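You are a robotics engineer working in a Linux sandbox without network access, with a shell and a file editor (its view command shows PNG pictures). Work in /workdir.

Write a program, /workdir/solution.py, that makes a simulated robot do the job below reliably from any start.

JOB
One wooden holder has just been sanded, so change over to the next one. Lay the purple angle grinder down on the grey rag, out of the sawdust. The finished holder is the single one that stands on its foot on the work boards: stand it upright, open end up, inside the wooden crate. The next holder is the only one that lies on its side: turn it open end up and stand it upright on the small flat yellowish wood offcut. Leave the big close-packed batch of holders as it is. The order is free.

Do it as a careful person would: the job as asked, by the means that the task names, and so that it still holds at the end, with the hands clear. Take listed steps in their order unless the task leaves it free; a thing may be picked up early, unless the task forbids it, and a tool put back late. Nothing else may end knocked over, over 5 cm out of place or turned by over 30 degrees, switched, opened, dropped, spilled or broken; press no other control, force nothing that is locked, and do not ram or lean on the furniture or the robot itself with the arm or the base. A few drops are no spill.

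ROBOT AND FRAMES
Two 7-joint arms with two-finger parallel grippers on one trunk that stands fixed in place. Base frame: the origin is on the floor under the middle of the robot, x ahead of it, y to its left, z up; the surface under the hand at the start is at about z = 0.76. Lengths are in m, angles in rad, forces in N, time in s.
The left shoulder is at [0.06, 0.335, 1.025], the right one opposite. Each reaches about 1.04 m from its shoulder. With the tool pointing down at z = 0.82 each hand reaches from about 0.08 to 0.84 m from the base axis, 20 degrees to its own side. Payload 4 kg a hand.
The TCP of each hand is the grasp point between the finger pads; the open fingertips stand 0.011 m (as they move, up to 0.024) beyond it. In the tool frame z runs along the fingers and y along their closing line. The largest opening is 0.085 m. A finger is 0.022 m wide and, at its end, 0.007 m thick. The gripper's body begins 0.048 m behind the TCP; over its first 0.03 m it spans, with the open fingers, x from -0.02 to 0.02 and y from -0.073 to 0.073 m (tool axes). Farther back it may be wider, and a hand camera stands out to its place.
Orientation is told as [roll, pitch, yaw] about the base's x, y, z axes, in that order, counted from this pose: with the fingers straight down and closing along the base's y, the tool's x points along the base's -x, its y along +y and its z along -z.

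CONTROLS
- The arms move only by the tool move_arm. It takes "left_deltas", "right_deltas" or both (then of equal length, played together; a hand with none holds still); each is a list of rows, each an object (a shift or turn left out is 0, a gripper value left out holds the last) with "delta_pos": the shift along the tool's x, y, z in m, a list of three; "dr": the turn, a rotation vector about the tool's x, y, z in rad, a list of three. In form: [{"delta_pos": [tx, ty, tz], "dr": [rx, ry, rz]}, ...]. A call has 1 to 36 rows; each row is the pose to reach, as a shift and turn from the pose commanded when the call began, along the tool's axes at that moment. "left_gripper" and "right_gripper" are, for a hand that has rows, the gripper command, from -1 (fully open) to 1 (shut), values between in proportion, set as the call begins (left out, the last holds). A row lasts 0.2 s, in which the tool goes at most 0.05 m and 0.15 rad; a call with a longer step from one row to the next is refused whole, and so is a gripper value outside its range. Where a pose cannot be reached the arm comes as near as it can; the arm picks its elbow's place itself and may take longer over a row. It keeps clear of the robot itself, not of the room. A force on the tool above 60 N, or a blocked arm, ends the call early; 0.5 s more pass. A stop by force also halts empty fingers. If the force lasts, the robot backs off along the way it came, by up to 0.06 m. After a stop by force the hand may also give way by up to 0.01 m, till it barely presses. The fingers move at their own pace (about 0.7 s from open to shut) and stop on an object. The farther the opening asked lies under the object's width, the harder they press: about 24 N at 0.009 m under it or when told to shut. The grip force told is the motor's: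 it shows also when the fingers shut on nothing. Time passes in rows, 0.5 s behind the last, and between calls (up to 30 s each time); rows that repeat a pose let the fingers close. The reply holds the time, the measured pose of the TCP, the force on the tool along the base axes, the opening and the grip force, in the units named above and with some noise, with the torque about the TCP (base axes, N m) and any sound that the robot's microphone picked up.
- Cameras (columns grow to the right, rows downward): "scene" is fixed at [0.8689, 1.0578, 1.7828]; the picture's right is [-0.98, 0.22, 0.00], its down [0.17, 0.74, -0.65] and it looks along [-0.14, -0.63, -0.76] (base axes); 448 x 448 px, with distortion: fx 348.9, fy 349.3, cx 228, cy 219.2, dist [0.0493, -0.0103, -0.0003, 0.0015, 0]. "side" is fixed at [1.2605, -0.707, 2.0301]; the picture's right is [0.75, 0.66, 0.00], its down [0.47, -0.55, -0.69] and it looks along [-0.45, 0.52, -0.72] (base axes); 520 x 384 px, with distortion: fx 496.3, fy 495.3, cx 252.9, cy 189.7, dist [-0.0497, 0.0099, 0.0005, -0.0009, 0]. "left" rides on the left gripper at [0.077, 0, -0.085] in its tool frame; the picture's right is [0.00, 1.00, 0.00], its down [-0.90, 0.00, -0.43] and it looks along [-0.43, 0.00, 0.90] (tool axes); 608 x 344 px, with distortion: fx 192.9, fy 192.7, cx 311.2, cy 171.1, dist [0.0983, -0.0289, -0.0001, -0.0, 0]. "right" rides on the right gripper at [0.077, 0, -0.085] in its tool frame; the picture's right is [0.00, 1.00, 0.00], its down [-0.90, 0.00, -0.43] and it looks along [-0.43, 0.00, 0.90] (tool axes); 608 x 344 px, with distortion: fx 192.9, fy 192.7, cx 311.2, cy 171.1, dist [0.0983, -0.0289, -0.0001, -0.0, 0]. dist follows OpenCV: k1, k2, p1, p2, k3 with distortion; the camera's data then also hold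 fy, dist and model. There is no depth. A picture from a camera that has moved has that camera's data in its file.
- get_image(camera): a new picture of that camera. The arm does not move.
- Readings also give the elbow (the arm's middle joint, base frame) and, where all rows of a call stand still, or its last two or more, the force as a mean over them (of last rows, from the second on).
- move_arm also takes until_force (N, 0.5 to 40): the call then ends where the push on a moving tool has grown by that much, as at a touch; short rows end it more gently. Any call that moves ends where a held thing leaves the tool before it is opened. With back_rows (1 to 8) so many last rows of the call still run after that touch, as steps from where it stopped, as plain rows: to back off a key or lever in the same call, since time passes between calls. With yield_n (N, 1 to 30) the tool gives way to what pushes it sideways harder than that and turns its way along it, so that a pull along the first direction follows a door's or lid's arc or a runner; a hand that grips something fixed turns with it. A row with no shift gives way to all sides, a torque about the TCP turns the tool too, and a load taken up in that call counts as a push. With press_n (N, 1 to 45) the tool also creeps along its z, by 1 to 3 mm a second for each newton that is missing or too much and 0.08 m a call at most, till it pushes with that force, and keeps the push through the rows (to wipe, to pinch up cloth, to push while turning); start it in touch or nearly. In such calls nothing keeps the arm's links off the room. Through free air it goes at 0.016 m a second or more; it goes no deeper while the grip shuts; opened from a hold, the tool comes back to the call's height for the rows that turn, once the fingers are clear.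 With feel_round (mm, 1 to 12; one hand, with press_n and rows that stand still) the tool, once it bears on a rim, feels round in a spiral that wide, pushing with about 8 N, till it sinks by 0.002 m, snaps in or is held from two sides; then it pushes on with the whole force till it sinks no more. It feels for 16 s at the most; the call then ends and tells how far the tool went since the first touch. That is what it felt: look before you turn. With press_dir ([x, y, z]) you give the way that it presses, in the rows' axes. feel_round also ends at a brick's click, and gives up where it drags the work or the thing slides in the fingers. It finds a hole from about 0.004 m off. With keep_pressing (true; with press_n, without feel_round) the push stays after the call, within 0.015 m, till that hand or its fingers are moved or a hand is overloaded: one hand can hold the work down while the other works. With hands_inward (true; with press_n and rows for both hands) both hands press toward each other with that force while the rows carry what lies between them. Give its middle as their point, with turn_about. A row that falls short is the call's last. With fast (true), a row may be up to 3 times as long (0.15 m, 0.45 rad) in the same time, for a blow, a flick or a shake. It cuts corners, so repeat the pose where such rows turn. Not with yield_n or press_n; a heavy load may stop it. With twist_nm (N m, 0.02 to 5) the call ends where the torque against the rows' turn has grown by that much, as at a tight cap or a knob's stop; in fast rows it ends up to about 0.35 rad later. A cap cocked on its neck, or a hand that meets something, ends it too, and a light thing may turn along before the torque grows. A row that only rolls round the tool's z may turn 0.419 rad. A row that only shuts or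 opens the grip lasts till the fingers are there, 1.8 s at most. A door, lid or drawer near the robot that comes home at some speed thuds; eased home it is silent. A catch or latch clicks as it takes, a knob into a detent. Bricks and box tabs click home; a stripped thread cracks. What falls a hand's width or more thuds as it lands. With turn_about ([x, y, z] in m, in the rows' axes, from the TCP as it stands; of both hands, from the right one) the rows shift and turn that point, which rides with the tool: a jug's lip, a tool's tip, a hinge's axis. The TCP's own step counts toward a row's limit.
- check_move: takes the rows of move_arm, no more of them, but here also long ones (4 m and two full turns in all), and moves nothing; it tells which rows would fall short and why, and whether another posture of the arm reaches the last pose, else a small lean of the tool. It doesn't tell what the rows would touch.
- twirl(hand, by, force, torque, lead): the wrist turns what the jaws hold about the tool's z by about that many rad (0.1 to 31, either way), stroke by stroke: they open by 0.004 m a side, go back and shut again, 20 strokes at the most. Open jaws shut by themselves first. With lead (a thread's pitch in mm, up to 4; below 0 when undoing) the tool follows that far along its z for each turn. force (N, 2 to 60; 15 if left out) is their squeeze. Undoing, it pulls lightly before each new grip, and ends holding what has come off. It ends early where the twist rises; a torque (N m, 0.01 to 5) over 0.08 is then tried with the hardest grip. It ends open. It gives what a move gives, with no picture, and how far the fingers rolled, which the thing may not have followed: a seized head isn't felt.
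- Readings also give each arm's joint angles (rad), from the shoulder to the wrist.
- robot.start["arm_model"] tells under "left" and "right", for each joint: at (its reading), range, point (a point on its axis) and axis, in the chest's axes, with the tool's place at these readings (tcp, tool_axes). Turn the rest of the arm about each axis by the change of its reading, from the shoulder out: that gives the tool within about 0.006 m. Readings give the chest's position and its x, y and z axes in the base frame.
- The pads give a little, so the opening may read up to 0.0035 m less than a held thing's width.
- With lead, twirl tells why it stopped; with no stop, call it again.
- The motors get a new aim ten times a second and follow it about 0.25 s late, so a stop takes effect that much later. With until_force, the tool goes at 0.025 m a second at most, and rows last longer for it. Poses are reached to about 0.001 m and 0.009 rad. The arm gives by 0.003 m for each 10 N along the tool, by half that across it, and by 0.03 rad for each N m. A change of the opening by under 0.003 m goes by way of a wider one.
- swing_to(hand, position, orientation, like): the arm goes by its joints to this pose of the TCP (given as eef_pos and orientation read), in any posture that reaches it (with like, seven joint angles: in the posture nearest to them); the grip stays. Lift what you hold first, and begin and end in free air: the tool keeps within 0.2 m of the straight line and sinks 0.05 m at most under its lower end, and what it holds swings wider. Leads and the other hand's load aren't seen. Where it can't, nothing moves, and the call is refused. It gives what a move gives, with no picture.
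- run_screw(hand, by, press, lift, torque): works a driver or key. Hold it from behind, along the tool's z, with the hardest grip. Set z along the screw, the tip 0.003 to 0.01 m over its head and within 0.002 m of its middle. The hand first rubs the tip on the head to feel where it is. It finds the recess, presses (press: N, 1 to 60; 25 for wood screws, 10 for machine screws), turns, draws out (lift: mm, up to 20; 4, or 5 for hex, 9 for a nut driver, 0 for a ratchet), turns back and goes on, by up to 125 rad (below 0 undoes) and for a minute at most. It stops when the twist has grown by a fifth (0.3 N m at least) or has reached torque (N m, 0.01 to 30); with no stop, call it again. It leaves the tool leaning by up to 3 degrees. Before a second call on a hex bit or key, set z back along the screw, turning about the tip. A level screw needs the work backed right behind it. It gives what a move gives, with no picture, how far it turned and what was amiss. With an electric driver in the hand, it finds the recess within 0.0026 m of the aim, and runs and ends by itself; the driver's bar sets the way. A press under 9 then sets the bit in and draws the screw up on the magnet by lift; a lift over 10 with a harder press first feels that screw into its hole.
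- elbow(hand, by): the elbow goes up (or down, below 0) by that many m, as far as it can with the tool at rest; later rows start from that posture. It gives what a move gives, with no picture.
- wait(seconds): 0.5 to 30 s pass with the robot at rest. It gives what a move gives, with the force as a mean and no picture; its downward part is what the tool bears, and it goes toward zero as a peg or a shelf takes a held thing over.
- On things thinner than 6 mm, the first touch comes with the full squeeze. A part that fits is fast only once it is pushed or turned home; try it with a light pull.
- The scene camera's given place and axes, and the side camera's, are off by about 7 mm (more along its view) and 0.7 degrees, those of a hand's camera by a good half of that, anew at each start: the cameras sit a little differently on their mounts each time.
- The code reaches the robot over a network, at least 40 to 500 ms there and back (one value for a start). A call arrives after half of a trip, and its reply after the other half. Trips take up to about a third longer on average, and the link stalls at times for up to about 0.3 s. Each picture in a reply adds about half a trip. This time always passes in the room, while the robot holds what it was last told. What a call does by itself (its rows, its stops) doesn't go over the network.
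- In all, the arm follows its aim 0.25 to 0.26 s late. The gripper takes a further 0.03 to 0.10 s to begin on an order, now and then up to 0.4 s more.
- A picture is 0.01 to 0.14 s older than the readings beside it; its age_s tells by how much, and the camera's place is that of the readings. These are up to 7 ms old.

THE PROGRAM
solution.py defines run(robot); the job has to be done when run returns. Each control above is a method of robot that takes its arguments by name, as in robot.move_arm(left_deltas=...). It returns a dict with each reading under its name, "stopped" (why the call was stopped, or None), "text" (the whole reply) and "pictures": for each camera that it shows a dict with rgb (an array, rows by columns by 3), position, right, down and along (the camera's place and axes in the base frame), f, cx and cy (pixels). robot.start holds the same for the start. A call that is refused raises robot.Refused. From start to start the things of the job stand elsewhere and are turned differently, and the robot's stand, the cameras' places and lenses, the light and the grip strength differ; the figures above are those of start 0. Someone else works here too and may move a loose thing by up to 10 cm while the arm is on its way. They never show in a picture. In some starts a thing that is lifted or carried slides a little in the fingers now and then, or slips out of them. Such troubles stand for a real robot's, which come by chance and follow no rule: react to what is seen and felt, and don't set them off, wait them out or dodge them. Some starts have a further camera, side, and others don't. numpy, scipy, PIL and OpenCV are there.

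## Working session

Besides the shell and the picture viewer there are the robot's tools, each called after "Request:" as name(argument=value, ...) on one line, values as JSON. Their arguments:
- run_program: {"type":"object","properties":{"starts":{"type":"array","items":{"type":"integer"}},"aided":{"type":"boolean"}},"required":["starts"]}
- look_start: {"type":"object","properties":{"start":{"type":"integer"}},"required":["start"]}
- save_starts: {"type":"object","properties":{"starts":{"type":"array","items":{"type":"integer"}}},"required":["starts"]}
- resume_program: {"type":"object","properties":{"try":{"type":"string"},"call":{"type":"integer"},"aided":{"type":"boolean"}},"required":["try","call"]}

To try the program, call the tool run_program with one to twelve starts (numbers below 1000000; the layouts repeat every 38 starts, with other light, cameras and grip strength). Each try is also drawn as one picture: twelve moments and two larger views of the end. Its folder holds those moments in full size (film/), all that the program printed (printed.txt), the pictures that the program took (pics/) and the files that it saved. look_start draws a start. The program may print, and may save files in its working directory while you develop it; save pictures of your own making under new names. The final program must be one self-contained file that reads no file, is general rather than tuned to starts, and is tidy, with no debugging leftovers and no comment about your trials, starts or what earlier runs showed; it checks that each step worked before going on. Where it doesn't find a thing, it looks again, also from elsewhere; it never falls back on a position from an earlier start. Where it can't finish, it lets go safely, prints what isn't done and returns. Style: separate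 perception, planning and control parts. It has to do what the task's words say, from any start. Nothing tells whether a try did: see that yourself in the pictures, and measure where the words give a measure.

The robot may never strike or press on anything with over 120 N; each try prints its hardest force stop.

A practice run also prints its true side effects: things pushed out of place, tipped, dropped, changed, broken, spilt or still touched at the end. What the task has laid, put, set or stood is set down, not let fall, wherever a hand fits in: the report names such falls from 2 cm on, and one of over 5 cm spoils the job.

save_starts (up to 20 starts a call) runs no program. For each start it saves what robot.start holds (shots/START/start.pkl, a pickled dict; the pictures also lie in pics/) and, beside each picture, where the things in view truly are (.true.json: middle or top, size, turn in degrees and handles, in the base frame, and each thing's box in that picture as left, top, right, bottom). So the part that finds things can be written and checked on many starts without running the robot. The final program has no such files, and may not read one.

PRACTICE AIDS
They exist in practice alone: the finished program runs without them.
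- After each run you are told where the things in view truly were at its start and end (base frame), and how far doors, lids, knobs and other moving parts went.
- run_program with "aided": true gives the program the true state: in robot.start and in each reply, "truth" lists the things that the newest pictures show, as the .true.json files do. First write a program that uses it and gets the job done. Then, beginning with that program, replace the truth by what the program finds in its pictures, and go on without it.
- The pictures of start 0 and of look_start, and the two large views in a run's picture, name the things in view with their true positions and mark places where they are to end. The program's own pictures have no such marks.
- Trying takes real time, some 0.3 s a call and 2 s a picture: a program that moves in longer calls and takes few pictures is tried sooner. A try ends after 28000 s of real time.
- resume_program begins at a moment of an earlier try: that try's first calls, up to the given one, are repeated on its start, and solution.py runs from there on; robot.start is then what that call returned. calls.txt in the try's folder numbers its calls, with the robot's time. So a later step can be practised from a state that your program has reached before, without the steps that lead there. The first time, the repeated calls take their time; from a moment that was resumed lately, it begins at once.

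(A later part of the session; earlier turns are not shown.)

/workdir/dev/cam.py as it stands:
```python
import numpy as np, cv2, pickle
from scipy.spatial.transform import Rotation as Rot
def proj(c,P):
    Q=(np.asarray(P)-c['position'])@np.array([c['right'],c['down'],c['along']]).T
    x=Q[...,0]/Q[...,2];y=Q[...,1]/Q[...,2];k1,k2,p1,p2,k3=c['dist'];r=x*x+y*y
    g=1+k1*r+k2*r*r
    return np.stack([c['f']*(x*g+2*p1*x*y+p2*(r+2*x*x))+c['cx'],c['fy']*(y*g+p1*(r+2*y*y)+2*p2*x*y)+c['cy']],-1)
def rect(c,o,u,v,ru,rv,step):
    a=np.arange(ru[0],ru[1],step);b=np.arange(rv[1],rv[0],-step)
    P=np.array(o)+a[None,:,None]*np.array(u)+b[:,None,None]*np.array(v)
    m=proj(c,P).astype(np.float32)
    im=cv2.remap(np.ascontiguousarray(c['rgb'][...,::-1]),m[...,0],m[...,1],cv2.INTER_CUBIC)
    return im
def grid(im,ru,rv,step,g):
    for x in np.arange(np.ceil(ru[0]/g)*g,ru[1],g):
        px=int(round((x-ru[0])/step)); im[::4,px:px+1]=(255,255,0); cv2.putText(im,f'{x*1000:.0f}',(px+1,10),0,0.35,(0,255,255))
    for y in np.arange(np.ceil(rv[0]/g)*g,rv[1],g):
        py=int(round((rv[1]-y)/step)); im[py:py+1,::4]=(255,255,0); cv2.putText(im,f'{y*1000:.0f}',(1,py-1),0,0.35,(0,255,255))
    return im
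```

Request:
run_program(starts=[0,2,4,5,11,13], aided=true)

```text
start 0: the program ran to its end; ended at 60 s after 19 calls; force stops 0; side effects: none; picture: runs/004_start0/film.png
truly, at the start (base frame, m): angle grinder middle [0.764, -0.038, 0.816], turned -4.0 degrees; grey rag middle [0.6, 0.189, 0.795]; rough wooden holder middle [1.019, 0.22, 0.841], turned -29.0 degrees; crate top [0.883, 0.653, 0.794], turned 83.0 degrees; rough wooden holder middle [0.635, 0.82, 0.814], turned -160.0 degrees; wood offcut middle [0.509, 0.427, 0.793], turned -111.0 degrees; sanded wooden holder middle [0.381, -0.44, 0.819], turned -89.0 degrees; sanded wooden holder middle [0.453, -0.454, 0.819], turned 91.0 degrees; sanded wooden holder middle [0.453, -0.374, 0.819], turned 179.0 degrees; sanded wooden holder middle [0.384, -0.526, 0.819], turned 0.0 degrees; sanded wooden holder middle [0.456, -0.535, 0.819], turned 0.0 degrees; sanded wooden holder middle [0.529, -0.461, 0.819], turned -180.0 degrees; sanded wooden holder middle [0.388, -0.607, 0.819], turned -90.0 degrees; sanded wooden holder middle [0.533, -0.537, 0.819], turned -90.0 degrees; sanded wooden holder middle [0.461, -0.613, 0.819], turned -91.0 degrees; sanded wooden holder middle [0.605, -0.452, 0.819], turned -90.0 degrees
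truly, at the end (base frame, m): angle grinder middle [0.764, -0.038, 0.816], turned -4.0 degrees; grey rag middle [0.6, 0.189, 0.795]; rough wooden holder middle [1.019, 0.22, 0.841], turned -29.0 degrees; crate top [0.883, 0.653, 0.794], turned 83.0 degrees; rough wooden holder middle [0.635, 0.82, 0.814], turned -160.0 degrees; wood offcut middle [0.509, 0.427, 0.793], turned -111.0 degrees; sanded wooden holder middle [0.453, -0.374, 0.819], turned 179.0 degrees; sanded wooden holder middle [0.453, -0.454, 0.819], turned 91.0 degrees; sanded wooden holder middle [0.381, -0.44, 0.819], turned -89.0 degrees; sanded wooden holder middle [0.529, -0.461, 0.819], turned -180.0 degrees; sanded wooden holder middle [0.605, -0.452, 0.819], turned -90.0 degrees; sanded wooden holder middle [0.456, -0.535, 0.819], turned 0.0 degrees; sanded wooden holder middle [0.384, -0.526, 0.819], turned 0.0 degrees; speed dial middle [0.689, -0.068, 0.807], turned to 90.0 degrees (shut 0.0, open 180.0); sanded wooden holder middle [0.533, -0.537, 0.819], turned -90.0 degrees; grinder switch middle [0.798, -0.046, 0.85], slid to -0.0 (shut 0.0, open 0.012)
truly, parts that move: sanding pad turns from 0 (shut) to 360 (open) degrees: -0 at the start, -0 to -0 on the way, -0 at the end; grinder switch slides from 0 (shut) to 12 (open) mm: -0 at the start, -0 to -0 on the way, -0 at the end; speed dial turns from 0 (shut) to 180 (open) degrees: 90 at the start, 90 to 90 on the way, 90 at the end; spindle lock button slides from 0 (shut) to 4 (open) mm: -0 at the start, -0 to -0 on the way, -0 at the end
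[-0.21 -0.22  0.    1.74 -0.25  1.07  0.44] [-0.199, -0.22, 0.026, 1.731, -0.248, 1.077, 0.457]
[-0.7   0.12  0.    1.55 -0.35  1.42  1.44] [-0.67, 0.129, 0.047, 1.541, -0.353, 1.428, 1.454]
[-0.76  0.11  0.    1.57 -0.02  1.12  0.07] [-0.749, 0.117, 0.03, 1.557, -0.033, 1.122, 0.084]
[-0.95  0.62  0.    0.94 -0.38  1.09  0.69] [-0.969, 0.634, -0.016, 0.908, -0.367, 1.114, 0.693]
[-0.57  0.48  0.    1.1  -0.43  0.79  0.58] [-0.597, 0.483, -0.035, 1.082, -0.405, 0.787, 0.564]
[ 0.23  0.44  0.    1.09  0.63  1.11 -0.98] [0.239, 0.433, 0.047, 1.098, 0.593, 1.089, -0.951]
[ 0.14  0.56  0.    1.21 -0.06  0.5   0.07] [0.117, 0.559, -0.017, 1.213, -0.052, 0.497, 0.082]
[ 0.65  0.62  0.    1.05  0.45  0.91 -1.27] [0.653, 0.609, 0.023, 1.065, 0.426, 0.897, -1.239]
[ 0.14  0.16  0.    1.54 -0.32  1.13  0.82] [0.072, 0.162, -0.068, 1.536, -0.307, 1.129, 0.824]

start 2: the program ran to its end; ended at 50 s after 19 calls; force stops 0; side effects: none; picture: runs/004_start2/film.png
truly, at the start (base frame, m): angle grinder middle [0.764, -0.038, 0.816], turned -4.0 degrees; grey rag middle [0.6, 0.189, 0.795]; rough wooden holder middle [0.764, 0.227, 0.841], turned -122.0 degrees; crate top [0.97, 0.626, 0.794], turned -115.0 degrees; rough wooden holder middle [0.635, 0.82, 0.814], turned -160.0 degrees; wood offcut middle [0.403, 0.776, 0.793], turned -135.0 degrees; speed dial middle [0.689, -0.068, 0.807], turned to 90.0 degrees (shut 0.0, open 180.0)
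truly, at the end (base frame, m): angle grinder middle [0.764, -0.038, 0.816], turned -4.0 degrees; grey rag middle [0.6, 0.189, 0.795]; rough wooden holder middle [0.764, 0.227, 0.841], turned -122.0 degrees; crate top [0.97, 0.626, 0.794], turned -115.0 degrees; rough wooden holder middle [0.635, 0.82, 0.814], turned -160.0 degrees; wood offcut middle [0.403, 0.776, 0.793], turned -135.0 degrees; sanded wooden holder middle [0.453, -0.374, 0.819], turned 179.0 degrees; sanded wooden holder middle [0.453, -0.454, 0.819], turned 91.0 degrees; sanded wooden holder middle [0.381, -0.44, 0.819], turned -89.0 degrees; sanded wooden holder middle [0.529, -0.461, 0.819], turned -180.0 degrees; sanded wooden holder middle [0.456, -0.535, 0.819], turned 0.0 degrees; sanded wooden holder middle [0.605, -0.452, 0.819], turned -90.0 degrees; sanded wooden holder middle [0.384, -0.526, 0.819], turned 0.0 degrees; speed dial middle [0.689, -0.068, 0.807], turned to 90.0 degrees (shut 0.0, open 180.0); sanded wooden holder middle [0.533, -0.537, 0.819], turned -90.0 degrees; grinder switch middle [0.798, -0.046, 0.85], slid to -0.0 (shut 0.0, open 0.012)
truly, parts that move: speed dial turns from 0 (shut) to 180 (open) degrees: 90 at the start, 90 to 90 on the way, 90 at the end; sanding pad turns from 0 (shut) to 360 (open) degrees: -0 at the start, -0 to -0 on the way, -0 at the end; grinder switch slides from 0 (shut) to 12 (open) mm: -0 at the start, -0 to -0 on the way, -0 at the end

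start 4: the program ran to its end; ended at 55 s after 19 calls; force stops 0; side effects: none; picture: runs/004_start4/film.png
truly, at the start (base frame, m): angle grinder middle [0.814, 0.013, 0.816], turned -4.0 degrees; grey rag middle [0.65, 0.239, 0.795]; rough wooden holder middle [0.859, 0.193, 0.841], turned -52.0 degrees; crate top [1.042, 0.579, 0.794], turned 105.0 degrees; rough wooden holder middle [0.685, 0.87, 0.814], turned -160.0 degrees; wood offcut middle [0.45, 0.657, 0.793], turned -62.0 degrees; sanded wooden holder middle [0.506, -0.485, 0.819], turned 0.0 degrees; sanded wooden holder middle [0.503, -0.404, 0.819], turned 91.0 degrees; sanded wooden holder middle [0.579, -0.411, 0.819], turned -180.0 degrees; sanded wooden holder middle [0.583, -0.487, 0.819], turned -90.0 degrees; sanded wooden holder middle [0.434, -0.476, 0.819], turned 0.0 degrees; sanded wooden holder middle [0.431, -0.39, 0.819], turned -89.0 degrees; sanded wooden holder middle [0.511, -0.563, 0.819], turned -91.0 degrees; sanded wooden holder middle [0.503, -0.324, 0.819], turned 179.0 degrees; sanded wooden holder middle [0.438, -0.557, 0.819], turned -90.0 degrees; sanded wooden holder middle [0.59, -0.57, 0.819], turned 180.0 degrees
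truly, at the end (base frame, m): angle grinder middle [0.814, 0.013, 0.816], turned -4.0 degrees; grey rag middle [0.65, 0.239, 0.795]; rough wooden holder middle [0.859, 0.193, 0.841], turned -52.0 degrees; crate top [1.042, 0.579, 0.794], turned 105.0 degrees; rough wooden holder middle [0.685, 0.87, 0.814], turned -160.0 degrees; wood offcut middle [0.45, 0.657, 0.793], turned -62.0 degrees; sanded wooden holder middle [0.431, -0.39, 0.819], turned -89.0 degrees; sanded wooden holder middle [0.503, -0.324, 0.819], turned 179.0 degrees; sanded wooden holder middle [0.503, -0.404, 0.819], turned 91.0 degrees; sanded wooden holder middle [0.434, -0.476, 0.819], turned 0.0 degrees; sanded wooden holder middle [0.579, -0.411, 0.819], turned -180.0 degrees; sanded wooden holder middle [0.506, -0.485, 0.819], turned 0.0 degrees; sanded wooden holder middle [0.583, -0.487, 0.819], turned -90.0 degrees; speed dial middle [0.739, -0.018, 0.807], turned to 90.0 degrees (shut 0.0, open 180.0); sanded wooden holder middle [0.438, -0.557, 0.819], turned -90.0 degrees; sanded wooden holder middle [0.655, -0.402, 0.819], turned -90.0 degrees
truly, parts that move: sanding pad turns from 0 (shut) to 360 (open) degrees: -0 at the start, -0 to -0 on the way, -0 at the end; grinder switch slides from 0 (shut) to 12 (open) mm: -0 at the start, -0 to -0 on the way, -0 at the end; speed dial turns from 0 (shut) to 180 (open) degrees: 90 at the start, 90 to 90 on the way, 90 at the end

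start 5: the program ran to its end; ended at 54 s after 19 calls; force stops 0; side effects: none; picture: runs/004_start5/film.png
truly, at the start (base frame, m): angle grinder middle [0.764, -0.037, 0.816], turned -4.0 degrees; grey rag middle [0.6, 0.189, 0.795]; rough wooden holder middle [0.897, 0.29, 0.841], turned -140.0 degrees; crate top [0.664, 0.545, 0.794], turned 176.0 degrees; rough wooden holder middle [0.635, 0.82, 0.814], turned -160.0 degrees; wood offcut middle [0.375, 0.643, 0.793], turned 64.0 degrees; wooden crate middle [0.664, 0.545, 0.887], turned 176.0 degrees; sanded wooden holder middle [0.381, -0.44, 0.819], turned -89.0 degrees; sanded wooden holder middle [0.453, -0.454, 0.819], turned 91.0 degrees; sanded wooden holder middle [0.453, -0.374, 0.819], turned 179.0 degrees; sanded wooden holder middle [0.384, -0.526, 0.819], turned 0.0 degrees; sanded wooden holder middle [0.456, -0.535, 0.819], turned 0.0 degrees; sanded wooden holder middle [0.529, -0.461, 0.819], turned -180.0 degrees; sanded wooden holder middle [0.533, -0.537, 0.819], turned -90.0 degrees; sanded wooden holder middle [0.388, -0.607, 0.819], turned -90.0 degrees; sanded wooden holder middle [0.461, -0.613, 0.819], turned -91.0 degrees
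truly, at the end (base frame, m): angle grinder middle [0.764, -0.037, 0.816], turned -4.0 degrees; grey rag middle [0.6, 0.189, 0.795]; rough wooden holder middle [0.897, 0.29, 0.841], turned -140.0 degrees; crate top [0.664, 0.545, 0.794], turned 176.0 degrees; rough wooden holder middle [0.635, 0.82, 0.814], turned -160.0 degrees; wood offcut middle [0.375, 0.643, 0.793], turned 64.0 degrees; sanded wooden holder middle [0.453, -0.374, 0.819], turned 179.0 degrees; sanded wooden holder middle [0.453, -0.454, 0.819], turned 91.0 degrees; sanded wooden holder middle [0.381, -0.44, 0.819], turned -89.0 degrees; sanded wooden holder middle [0.529, -0.461, 0.819], turned -180.0 degrees; sanded wooden holder middle [0.456, -0.535, 0.819], turned 0.0 degrees; sanded wooden holder middle [0.605, -0.452, 0.819], turned -90.0 degrees; sanded wooden holder middle [0.384, -0.526, 0.819], turned 0.0 degrees; speed dial middle [0.689, -0.068, 0.807], turned to 90.0 degrees (shut 0.0, open 180.0); sanded wooden holder middle [0.533, -0.537, 0.819], turned -90.0 degrees; grinder switch middle [0.798, -0.046, 0.85], slid to -0.0 (shut 0.0, open 0.012)
truly, parts that move: sanding pad turns from 0 (shut) to 360 (open) degrees: -0 at the start, -0 to -0 on the way, -0 at the end; grinder switch slides from 0 (shut) to 12 (open) mm: -0 at the start, -0 to -0 on the way, -0 at the end; speed dial turns from 0 (shut) to 180 (open) degrees: 90 at the start, 90 to 90 on the way, 90 at the end

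start 11: the program ran to its end; ended at 57 s after 19 calls; force stops 0; side effects: none; picture: runs/004_start11/film.png
truly, at the start (base frame, m): angle grinder middle [0.764, -0.038, 0.816], turned -4.0 degrees; grey rag middle [0.6, 0.189, 0.795]; rough wooden holder middle [0.854, 0.098, 0.841], turned -174.0 degrees; crate top [0.923, 0.375, 0.794], turned -179.0 degrees; rough wooden holder middle [0.635, 0.82, 0.814], turned -160.0 degrees; wood offcut middle [0.336, 0.435, 0.793], turned 70.0 degrees; sanded wooden holder middle [0.529, -0.461, 0.819], turned -180.0 degrees; sanded wooden holder middle [0.533, -0.537, 0.819], turned -90.0 degrees; sanded wooden holder middle [0.453, -0.454, 0.819], turned 91.0 degrees; sanded wooden holder middle [0.456, -0.535, 0.819], turned 0.0 degrees; sanded wooden holder middle [0.605, -0.452, 0.819], turned -90.0 degrees; sanded wooden holder middle [0.611, -0.533, 0.819], turned 0.0 degrees; sanded wooden holder middle [0.453, -0.374, 0.819], turned 179.0 degrees; sanded wooden holder middle [0.384, -0.526, 0.819], turned 0.0 degrees; sanded wooden holder middle [0.461, -0.613, 0.819], turned -91.0 degrees; sanded wooden holder middle [0.381, -0.44, 0.819], turned -89.0 degrees
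truly, at the end (base frame, m): angle grinder middle [0.764, -0.038, 0.816], turned -4.0 degrees; grey rag middle [0.6, 0.189, 0.795]; rough wooden holder middle [0.854, 0.098, 0.841], turned -174.0 degrees; crate top [0.923, 0.375, 0.794], turned -179.0 degrees; rough wooden holder middle [0.635, 0.82, 0.814], turned -160.0 degrees; wood offcut middle [0.336, 0.435, 0.793], turned 70.0 degrees; sanded wooden holder middle [0.453, -0.374, 0.819], turned 179.0 degrees; sanded wooden holder middle [0.453, -0.454, 0.819], turned 91.0 degrees; sanded wooden holder middle [0.381, -0.44, 0.819], turned -89.0 degrees; sanded wooden holder middle [0.529, -0.461, 0.819], turned -180.0 degrees; sanded wooden holder middle [0.456, -0.535, 0.819], turned 0.0 degrees; sanded wooden holder middle [0.605, -0.452, 0.819], turned -90.0 degrees; sanded wooden holder middle [0.384, -0.526, 0.819], turned 0.0 degrees; speed dial middle [0.689, -0.068, 0.807], turned to 90.0 degrees (shut 0.0, open 180.0); sanded wooden holder middle [0.533, -0.537, 0.819], turned -90.0 degrees; grinder switch middle [0.798, -0.046, 0.85], slid to -0.0 (shut 0.0, open 0.012)
truly, parts that move: sanding pad turns from 0 (shut) to 360 (open) degrees: -0 at the start, -0 to -0 on the way, -0 at the end; grinder switch slides from 0 (shut) to 12 (open) mm: -0 at the start, -0 to -0 on the way, -0 at the end; speed dial turns from 0 (shut) to 180 (open) degrees: 90 at the start, 90 to 90 on the way, 90 at the end

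start 13: the program ran to its end; ended at 56 s after 19 calls; force stops 0; side effects: none; picture: runs/004_start13/film.png
truly, at the start (base frame, m): angle grinder middle [0.764, -0.038, 0.816], turned -4.0 degrees; grey rag middle [0.599, 0.19, 0.795]; rough wooden holder middle [0.759, 0.107, 0.841], turned -108.0 degrees; crate top [0.96, 0.525, 0.794], turned -6.0 degrees; rough wooden holder middle [0.635, 0.82, 0.814], turned -160.0 degrees; wood offcut middle [0.441, 0.706, 0.793], turned -83.0 degrees; speed dial middle [0.689, -0.068, 0.807], turned to 90.0 degrees (shut 0.0, open 180.0)
truly, at the end (base frame, m): angle grinder middle [0.764, -0.038, 0.816], turned -4.0 degrees; grey rag middle [0.599, 0.19, 0.795]; rough wooden holder middle [0.759, 0.107, 0.841], turned -108.0 degrees; crate top [0.96, 0.525, 0.794], turned -6.0 degrees; rough wooden holder middle [0.635, 0.82, 0.814], turned -160.0 degrees; wood offcut middle [0.441, 0.706, 0.793], turned -83.0 degrees; sanded wooden holder middle [0.453, -0.374, 0.819], turned 179.0 degrees; sanded wooden holder middle [0.453, -0.454, 0.819], turned 91.0 degrees; sanded wooden holder middle [0.381, -0.44, 0.819], turned -89.0 degrees; sanded wooden holder middle [0.529, -0.461, 0.819], turned -180.0 degrees; sanded wooden holder middle [0.605, -0.452, 0.819], turned -90.0 degrees; sanded wooden holder middle [0.456, -0.535, 0.819], turned 0.0 degrees; sanded wooden holder middle [0.384, -0.526, 0.819], turned 0.0 degrees; speed dial middle [0.689, -0.068, 0.807], turned to 90.0 degrees (shut 0.0, open 180.0); sanded wooden holder middle [0.533, -0.537, 0.819], turned -90.0 degrees; grinder switch middle [0.798, -0.046, 0.85], slid to -0.0 (shut 0.0, open 0.012)
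truly, parts that move: speed dial turns from 0 (shut) to 180 (open) degrees: 90 at the start, 90 to 90 on the way, 90 at the end; sanding pad turns from 0 (shut) to 360 (open) degrees: -0 at the start, -0 to -0 on the way, -0 at the end; grinder switch slides from 0 (shut) to 12 (open) mm: -0 at the start, -0 to -0 on the way, -0 at the end
```

```bash
cd /workdir; python3 - <<'E'
import pickle,numpy as np,cv2
R0=np.diag([-1.,1,-1])
ims=[]
for s in range(28):
    d=pickle.load(open(f'/workdir/shots/{s}/start.pkl','rb'))
    c=d['pictures']['left']
    if s%3==0: print(s,c['rgb'].shape,c['f'],c['cx'],c['cy'],c['dist'][:2],np.round(R0.T@(c['position']-d['left_eef_pos']),4),np.round(R0.T@c['along'],3),d['pictures']['scene']['f'])
    ims.append(cv2.resize(c['rgb'][...,::-1],(304,172),interpolation=cv2.INTER_AREA))
cv2.imwrite('dev/m.png',np.vstack([np.hstack(ims[i*6:i*6+6]) for i in range(4)]))
E
```

```text
0 (344, 608, 3) 192.9 311.2 171.1 [ 0.0983 -0.0289] [ 0.0775 -0.0004 -0.085 ] [-0.429  0.001  0.903] 348.9
3 (344, 608, 3) 192.9 311.2 171.1 [ 0.0983 -0.0289] [ 0.0769  0.0007 -0.0849] [-0.43  -0.     0.903] 360.4
6 (344, 608, 3) 192.9 311.2 171.1 [ 0.0983 -0.0289] [ 0.0775  0.001  -0.0848] [-0.431 -0.002  0.902] 340.3
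9 (344, 608, 3) 192.9 311.2 171.1 [ 0.0983 -0.0289] [ 0.0771  0.0005 -0.0852] [-0.429 -0.001  0.903] 319.2
12 (344, 608, 3) 192.9 311.2 171.1 [ 0.0983 -0.0289] [ 0.0763 -0.0006 -0.0851] [-0.43   0.001  0.903] 303.4
15 (344, 608, 3) 192.9 311.2 171.1 [ 0.0983 -0.0289] [ 0.0768 -0.0008 -0.0853] [-0.431 -0.001  0.902] 305.5
18 (344, 608, 3) 192.9 311.2 171.1 [ 0.0983 -0.0289] [ 0.0771 -0.0004 -0.0849] [-0.431  0.002  0.902] 375.9
21 (344, 608, 3) 192.9 311.2 171.1 [ 0.0983 -0.0289] [ 0.0762  0.0001 -0.0849] [-0.43  -0.002  0.903] 337.5
24 (344, 608, 3) 192.9 311.2 171.1 [ 0.0983 -0.0289] [ 0.076   0.0004 -0.0851] [-0.431 -0.     0.902] 431.2
27 (344, 608, 3) 192.9 311.2 171.1 [ 0.0983 -0.0289] [ 0.0768  0.0008 -0.0851] [-0.429 -0.001  0.903] 362.6
```

View /workdir/dev/m.png

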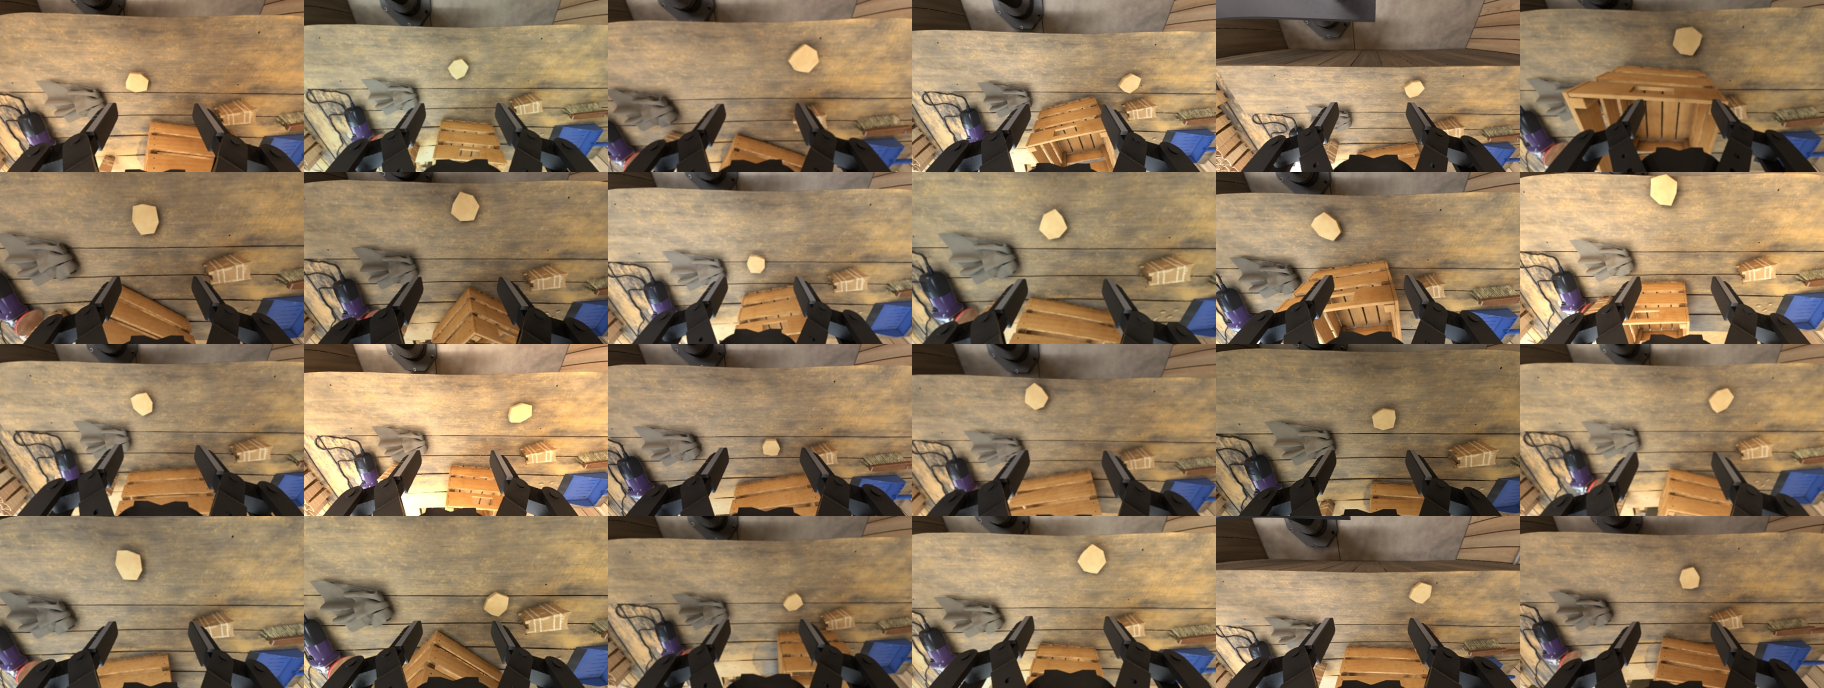

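```bash
cd /workdir; cat > src/10_base.py <<'E'
"""Change-over at a sanding bench.

The finished holder goes upright into the crate, the lying holder upright onto
the offcut, and the angle grinder onto the rag.

Parts: shapes and frames, perception, planning, control, and the job itself.
Lengths are in metres and angles in radians, in the robot's base frame.
"""
import itertools
from dataclasses import dataclass, field, replace

import cv2
import numpy as np
from scipy.optimize import least_squares, minimize
from scipy.spatial.transform import Rotation

# =============================================================================
# Shapes and frames
# =============================================================================

UP = np.array([0.0, 0.0, 1.0])
deg = np.radians

HOLDER_HALF = 0.059            # half the length, from the middle to foot or mouth
HOLDER_FOOT = 0.029            # half the width at the foot
HOLDER_MOUTH = 0.035           # half the width at the mouth
HOLDER_WALL = 0.005
HOLDER_GROOVES = (-0.033, -0.017, 0.020, 0.037)    # pale rings, along the axis
HOLDER_TAPER = np.arctan((HOLDER_MOUTH - HOLDER_FOOT) / (2 * HOLDER_HALF))

CRATE_HALF = np.array([0.20, 0.15])
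CRATE_HEIGHT = 0.21
CRATE_WALL = 0.012
CRATE_POST = 0.025
CRATE_FLOOR = 0.012

OFFCUT_HEIGHT = 0.022
OFFCUT_RADIUS = 0.044

MAX_OPENING = 0.085


class Trouble(Exception):
    """A step did not work out; the job decides whether to try it again."""


def unit(v):
    return np.asarray(v, float) / np.linalg.norm(v)


def wrap(angle, period=2 * np.pi):
    return (angle + period / 2) % period - period / 2


def level(heading):
    """The horizontal unit vector with this heading."""
    return np.array([np.cos(heading), np.sin(heading), 0.0])


def heading_of(v):
    return np.arctan2(v[1], v[0])


def turn(rotvec):
    return cv2.Rodrigues(np.asarray(rotvec, float))[0]


def rotvec_of(R):
    return Rotation.from_matrix(R).as_rotvec()


class Pose:
    """A rigid frame: the columns of R are its axes, p is its origin."""

    def __init__(self, p=(0.0, 0.0, 0.0), R=np.eye(3)):
        self.p = np.array(p, float)
        self.R = np.array(R, float)

    def __matmul__(self, other):
        return Pose(self.p + self.R @ other.p, self.R @ other.R)

    def inverse(self):
        return Pose(-self.R.T @ self.p, self.R.T)

    def place(self, points):
        return np.asarray(points) @ self.R.T + self.p

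    def local(self, points):
        return (np.asarray(points) - self.p) @ self.R

    def shifted(self, by):
        return Pose(self.p + by, self.R)

    @property
    def z(self):
        return self.R[:, 2]

    @property
    def yaw(self):
        return heading_of(self.R[:, 0])


def flat_pose(x, y, z, yaw):
    return Pose((x, y, z), turn(yaw * UP))


def tool_axes(heading, lean, roll=0.0):
    """A tool that points down, leaning towards a heading, with its camera on top."""
    z = np.sin(lean) * level(heading) - np.cos(lean) * UP
    x = np.cos(lean) * level(heading) + np.sin(lean) * UP
    return np.column_stack([x, np.cross(z, x), z]) @ turn(roll * UP)


def holder_width(along):
    """Half the holder's width at this distance from its middle towards the mouth."""
    return (HOLDER_FOOT + HOLDER_MOUTH) / 2 + along * np.tan(HOLDER_TAPER)


def holder_pose(stance, x, y, yaw, ground):
    """A holder at rest; its z runs from foot to mouth. Lying, yaw is the heading of z."""
    if stance == "standing":
        return flat_pose(x, y, ground + HOLDER_HALF, yaw)
    if stance == "inverted":
        return Pose((x, y, ground + HOLDER_HALF), turn(yaw * UP) @ turn([np.pi, 0, 0]))
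    return Pose((x, y, ground + holder_width(0.0)),
                turn(yaw * UP) @ turn([0, np.pi / 2 - HOLDER_TAPER, 0]))


def stance_of(pose):
    return "standing" if pose.z[2] > 0.7 else "inverted" if pose.z[2] < -0.7 else "lying"


def hand_balls(opening):
    """The hand and wrist as balls (x, y, z, radius) in the tool frame."""
    half = opening / 2
    tip = 0.011 + 0.013 * (1 - (opening / MAX_OPENING) ** 2)
    balls = []
    for sx, sy in itertools.product((-1, 1), repeat=2):
        for back in (0.004, 0.014, 0.024, 0.034):
            balls.append((sx * 0.007, sy * (half + 0.004), tip - back, 0.004))
        balls += [(sx * 0.005, sy * (half + 0.009), tip - 0.044, 0.010),
                  (sx * 0.005, sy * (half + 0.018), tip - 0.060, 0.013),
                  (sx * 0.006, sy * (half * 0.6 + 0.012), -0.056, 0.013),
                  (sx * 0.005, sy * (half * 0.3 + 0.044), -0.082, 0.015)]
    balls += [(0.0, y, -0.069, 0.021) for y in (-0.02, 0.0, 0.02)]
    balls += [(0.026 * np.cos(a), 0.026 * np.sin(a), -0.092, 0.012)
              for a in np.arange(12) * np.pi / 6]
    balls += [(0.0, 0.0, z, 0.040) for z in np.arange(-0.12, -0.27, -0.02)]
    balls += [(0.0, 0.0, -0.31, 0.065)]
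    return np.array(balls)


CAMERA_BALLS = np.array([(x, y, z, 0.02) for y in (-0.028, 0.0, 0.028)
                         for x, z in ((0.088, -0.100), (0.07, -0.118), (0.05, -0.135))])
E
cat > dev/t_cal.py <<'E'
import sys,pickle,time,glob
exec(open('/workdir/src/10_base.py').read()); exec(open('/workdir/src/20_view.py').read())
if __name__=='__main__':
  for f in sorted(glob.glob('/workdir/runs/004_*/shots.pkl')):
    D=pickle.load(open(f,'rb'))
    V=[View(s['pic'],hand_balls(0.085)) for s in D['shots'] if s['hand']=='left']
    t=time.time()
    mount,z=calibrate(V)
    print(f[-22:],np.round(mount.p*1000,1),np.round(np.degrees(rotvec_of(mount.R)),2),round(z,4),round(time.time()-t,1))
E
cat > src/20_view.py <<'E'


# =============================================================================
# Perception: cameras
# =============================================================================

BENCH = ((0.20, 1.30), (-0.30, 1.10))     # the x and y range that is searched
BENCH_HEIGHTS = np.arange(0.745, 0.815, 0.005)
CAMERA_IN_TOOL = Pose((0.077, 0.0, -0.085),
                      np.column_stack([(0, 1, 0), unit((-0.903, 0, -0.429)), unit((-0.429, 0, 0.903))]))


def blur(image, sigma):
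    return cv2.GaussianBlur(image, (0, 0), sigma)


def sample(image, pixels):
    """Bilinear look-up of an array (..., 2) of pixel places."""
    shape = pixels.shape[:-1]
    flat = pixels.reshape(-1, 2).astype(np.float32)
    count = len(flat)
    flat = np.pad(flat, ((0, -count % 256), (0, 0))).reshape(-1, 256, 2)
    values = cv2.remap(image, flat, None, cv2.INTER_LINEAR)
    return values.reshape((-1,) + image.shape[2:])[:count].reshape(shape + image.shape[2:])


class Grid:
    """A level raster in the base frame: rows run along x, columns along y."""

    def __init__(self, xs, ys, step):
        self.step = step
        self.xs, self.ys = np.arange(*xs, step), np.arange(*ys, step)

    @classmethod
    def around(cls, centre, reach, step):
        return cls((centre[0] - reach, centre[0] + reach), (centre[1] - reach, centre[1] + reach), step)

    def points(self, z):
        x, y = np.meshgrid(self.xs, self.ys, indexing="ij")
        return np.stack([x, y, np.full_like(x, z)], -1)

    def at(self, row, column):
        return np.stack([self.xs[0] + self.step * np.asarray(row),
                         self.ys[0] + self.step * np.asarray(column)], -1)


class View:
    """One picture with its camera. `hand` are the balls of the hand that carries the camera."""

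    def __init__(self, picture, hand=None):
        self.rgb = np.asarray(picture["rgb"], np.float32)
        self.given = Pose(picture["position"], np.column_stack(
            [picture["right"], picture["down"], picture["along"]]))
        self.pose = self.given
        self.focal = np.array([picture["f"], picture.get("fy", picture["f"])])
        self.centre = np.array([picture["cx"], picture["cy"]])
        self.dist = np.asarray(picture.get("dist", np.zeros(5)), float)
        self.free = np.zeros(self.rgb.shape[:2], np.float32)
        self.free[3:-3, 3:-3] = 1
        if hand is not None:
            self._mask_hand(hand)
        self.log = np.log(blur(self.rgb, 0.6) + 12)

    def _mask_hand(self, balls):
        rays = self._rays(np.stack(np.meshgrid(*map(np.arange, self.free.shape[::-1])), -1)[::2, ::2])
        rays /= np.linalg.norm(rays, axis=-1, keepdims=True)
        hidden = np.zeros(rays.shape[:2], bool)
        for centre, radius in zip(CAMERA_IN_TOOL.local(balls[:, :3]), balls[:, 3] + 0.007):
            if centre[2] > 0:
                hidden |= rays @ centre > np.sqrt(centre @ centre - radius ** 2)
        self.free *= 1 - cv2.resize(hidden.astype(np.float32), self.free.shape[::-1])

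    def _rays(self, pixels):
        bent = (np.asarray(pixels, float) - self.centre) / self.focal
        xy = bent
        for _ in range(12):
            xy = xy + 0.8 * (bent - self._bend(xy))
        return np.concatenate([xy, np.ones_like(xy[..., :1])], -1)

    def _bend(self, xy):
        k1, k2, p1, p2, k3 = self.dist.tolist()
        x, y = xy[..., 0], xy[..., 1]
        r2 = np.minimum(x * x + y * y, 3.2)
        gain = 1 + r2 * (k1 + r2 * (k2 + r2 * k3))
        return np.stack([x * gain + 2 * p1 * x * y + p2 * (r2 + 2 * x * x),
                         y * gain + 2 * p2 * x * y + p1 * (r2 + 2 * y * y)], -1)

    def project(self, points):
        q = self.pose.local(points).astype(np.float32)
        xy = np.clip(q[..., :2] / np.maximum(q[..., 2:], 1e-4), -4, 4)
        pixels = self._bend(xy) * self.focal.astype(np.float32) + self.centre.astype(np.float32)
        pixels[q[..., 2] < 0.01] = -100
        return pixels

    def top_down(self, image, grid, z):
        """The image laid onto the level plane at z, and where it is valid."""
        pixels = self.project(grid.points(z))
        return sample(image, pixels), sample(self.free, pixels) > 0.99


def board_texture(view, grid, z):
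    grey, valid = view.top_down(view.log[..., 1], grid, z)
    weight = valid.astype(np.float32)
    grain = blur(grey, 1.0) - blur(grey * weight, 6.0) / np.maximum(blur(weight, 6.0), 1e-3)
    near = np.linalg.norm(grid.points(z)[..., :2] - view.pose.p[:2], axis=-1) < 1.3 * (view.pose.p[2] - z)
    return np.tanh(grain / 0.06), valid & near


def rough_bench_height(views):
    """The height at which the views agree best on the grain of the boards."""
    grid = Grid(*BENCH, 0.005)
    agreement = []
    for z in BENCH_HEIGHTS:
        layers = np.array([np.multiply(*board_texture(view, grid, z)) for view in views])
        agreement.append(np.sum(layers.sum(0) ** 2) / np.sum(layers ** 2))
    return float(BENCH_HEIGHTS[np.argmax(agreement)])


def match_boards(views, z, search):
    """Patches of the boards found in two views: (view, view, place in the one, in the other)."""
    grid, half = Grid(*BENCH, 0.002), 16
    layers = [board_texture(view, grid, z) for view in views]
    outer = half + search
    whole = [cv2.erode(valid.astype(np.uint8), np.ones((2 * half + 7,) * 2), borderValue=0) > 0
             for _, valid in layers]
    matches = []
    for a, b in itertools.combinations(range(len(views)), 2):
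        both = (whole[a] & whole[b])[outer:-outer:half, outer:-outer:half]
        found = []
        for row, column in np.argwhere(both) * half + outer:
            patch = layers[a][0][row - half:row + half + 1, column - half:column + half + 1]
            area = layers[b][0][row - outer:row + outer + 1, column - outer:column + outer + 1]
            fit = cv2.matchTemplate(area, patch, cv2.TM_CCOEFF_NORMED)
            r, c = np.unravel_index(np.argmax(fit), fit.shape)
            if fit[r, c] < 0.7 or min(r, c) == 0 or max(r, c) == 2 * search:
                continue
            peak = fit[r - 1:r + 2, c - 1:c + 2]
            mixed = (peak[0, 0] + peak[2, 2] - peak[0, 2] - peak[2, 0]) / 4
            bend = -np.array([[peak[0, 1] + peak[2, 1] - 2 * peak[1, 1], mixed],
                              [mixed, peak[1, 0] + peak[1, 2] - 2 * peak[1, 1]]])
            if np.linalg.eigvalsh(bend)[0] < 0.015:
                continue
            step = np.linalg.solve(bend, [(peak[2, 1] - peak[0, 1]) / 2, (peak[1, 2] - peak[1, 0]) / 2])
            found.append((row, column, row + r - search + step[0], column + c - search + step[1]))
        if found:
            found = np.array(found).T
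            rays = [view.pose.local(np.column_stack([grid.at(*place), np.full(found.shape[1], z)]))
                    for view, place in ((views[a], found[:2]), (views[b], found[2:]))]
            matches.append((views[a], views[b], *rays))
    return matches


def calibrate(views):
    """Finds how the hand's camera really sits on its mount, and the height of the boards.

    Both follow from making the grain of the boards coincide in all views."""
    def mount_of(v):
        return Pose(v[:3], turn(v[3:6]))

    def on_boards(view, rays, v):
        camera = view.given @ mount_of(v)
        rays = rays @ camera.R.T
        return camera.p[:2] + rays[:, :2] * ((v[6] - camera.p[2]) / rays[:, 2:])

    def misfit(v, matches):
        gaps = [(on_boards(a, rays_a, v) - on_boards(b, rays_b, v)).ravel() / 0.001
                for a, b, rays_a, rays_b in matches]
        return np.concatenate(gaps + [v[:3] / 0.003, v[3:6] / 0.006])

    v = np.r_[np.zeros(6), rough_bench_height(views)]
    for search, softness in ((8, 2.0), (3, 0.6)):
        matches = match_boards(views, v[6], search)
        if sum(len(match[2]) for match in matches) < 40:
            raise Trouble("too little of the boards is in view")
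        v = least_squares(misfit, v, args=(matches,), loss="cauchy", f_scale=softness, x_scale=0.003).x
        for view in views:
            view.pose = view.given @ mount_of(v)
    return mount_of(v), float(v[6])
E
sed -i 's|^        for view in views:\n||' src/20_view.py
cat >> dev/t_cal.py <<'E'
    M=match_boards(V,z,3)
    r=np.concatenate([a.pose.place(ra)-b.pose.place(rb) for a,b,ra,rb in M])[:,:2]
    print('   n',len(r),'med',np.median(np.abs(r),0)*1000)
  cv2.imwrite('/workdir/dev/m.png',np.vstack([np.hstack([(v.rgb*(0.5+0.5*v.free[...,None]))[...,::-1] for v in V[i*3:i*3+3]]) for i in range(2)]))
E
python3 dev/t_cal.py
```

```text
s/004_start0/shots.pkl [0.1 2.5 8.1] [-0.21  0.26 -0.41] 0.7835 9.7
   n 592 med [0.33676251 0.294781  ]
/004_start11/shots.pkl [ 1.2 -1.3 -0.2] [-0.19 -0.22 -0.02] 0.7836 6.0
   n 590 med [0.21277587 0.28071649]
/004_start13/shots.pkl [ 6.5 -3.9 -3. ] [-0.21 -0.23 -0.14] 0.784 5.6
   n 505 med [0.247727   0.32578795]
s/004_start2/shots.pkl [ 4.7  0.1 -1.4] [-0.23 -0.07  0.55] 0.7836 4.9
   n 728 med [0.28206288 0.4230393 ]
s/004_start4/shots.pkl [-0.2  1.1 -4.2] [-0.12  0.04 -0.01] 0.7837 4.7
   n 821 med [0.23276895 0.41687988]
s/004_start5/shots.pkl [-1.6  3.9 -5.3] [-0.16 -0.23  0.23] 0.7825 5.7
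   n 521 med [0.2738696  0.38229379][ WARN:0@51.204] global loadsave.cpp:1063 imwrite_ Unsupported depth image for selected encoder is fallbacked to CV_8U.
```

View /workdir/dev/m.png

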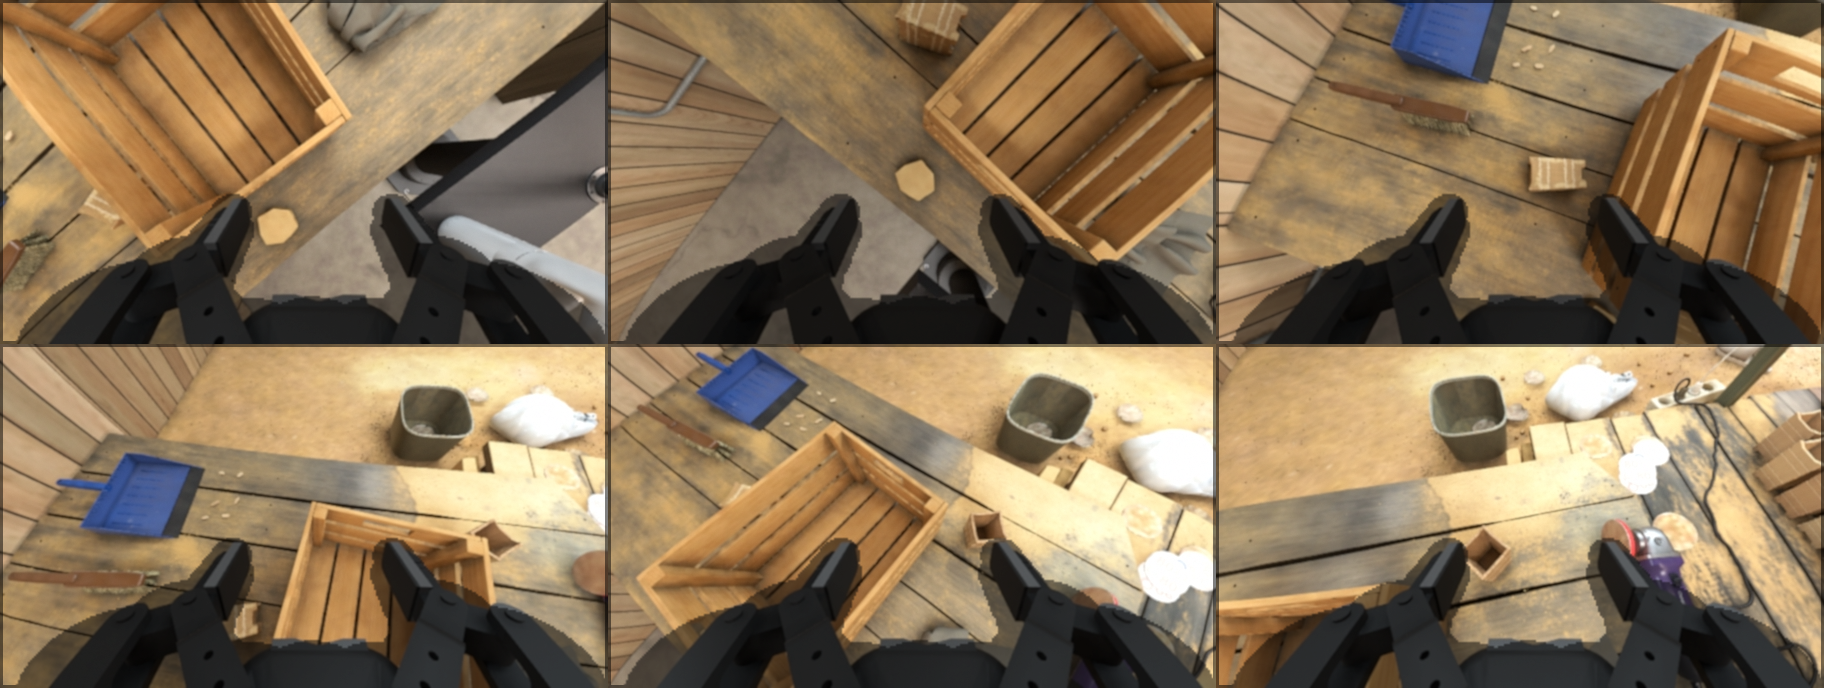

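```bash
cd /workdir; cat > dev/meas.py <<'E'
import sys; sys.path.insert(0,'/workdir/dev')
from cam import *
exec(open('/workdir/src/10_base.py').read()); exec(open('/workdir/src/20_view.py').read())
S=[list(s['pictures'].values())[0] for s in pickle.load(open('/workdir/runs/003_start0/shots.pkl','rb'))]
M=Pose(np.array([0.1,2.5,8.1])/1000,turn(deg([-0.21,0.26,-0.41])))
for c in S[:-1]:
    P=View(c).given@M; c['position']=P.p; c['right'],c['down'],c['along']=P.R.T
Z=UP
H=holder_pose('lying',0.635,0.82,deg(110),0.782); print(H.p)
fa=unit(H.place([-0.035,0,0.059])-H.place([-0.029,0,-0.059])); o=H.place([-0.032,0,0])
r=((-0.08,0.08),(-0.055,0.055),0.0003)
A=[grid(rect(S[i],o,fa,H.R[:,1],*r),*r,0.01)[:366,:533] for i in (4,5)]
r=((-0.08,0.08),(-0.055,0.055),0.0003)
A+=[grid(rect(S[12],[1.019,0.22,0.8985],level(deg(-29)),level(deg(61)),*r),*r,0.01)[:366,:533]]
g=level(deg(-4));r=((-0.17,0.19),(-0.07,0.11),0.36/799)
B=[grid(rect(S[i],[0.764,-0.038,0.816],g,np.cross(Z,g),*r),*r,0.02)[:398,:799] for i in (9,10)]
cv2.imwrite('/workdir/dev/m.png',np.vstack([np.hstack(A)[:,:1598],np.hstack(B)]))
E
python3 dev/meas.py
```

```text
[0.635 0.82  0.814]
```

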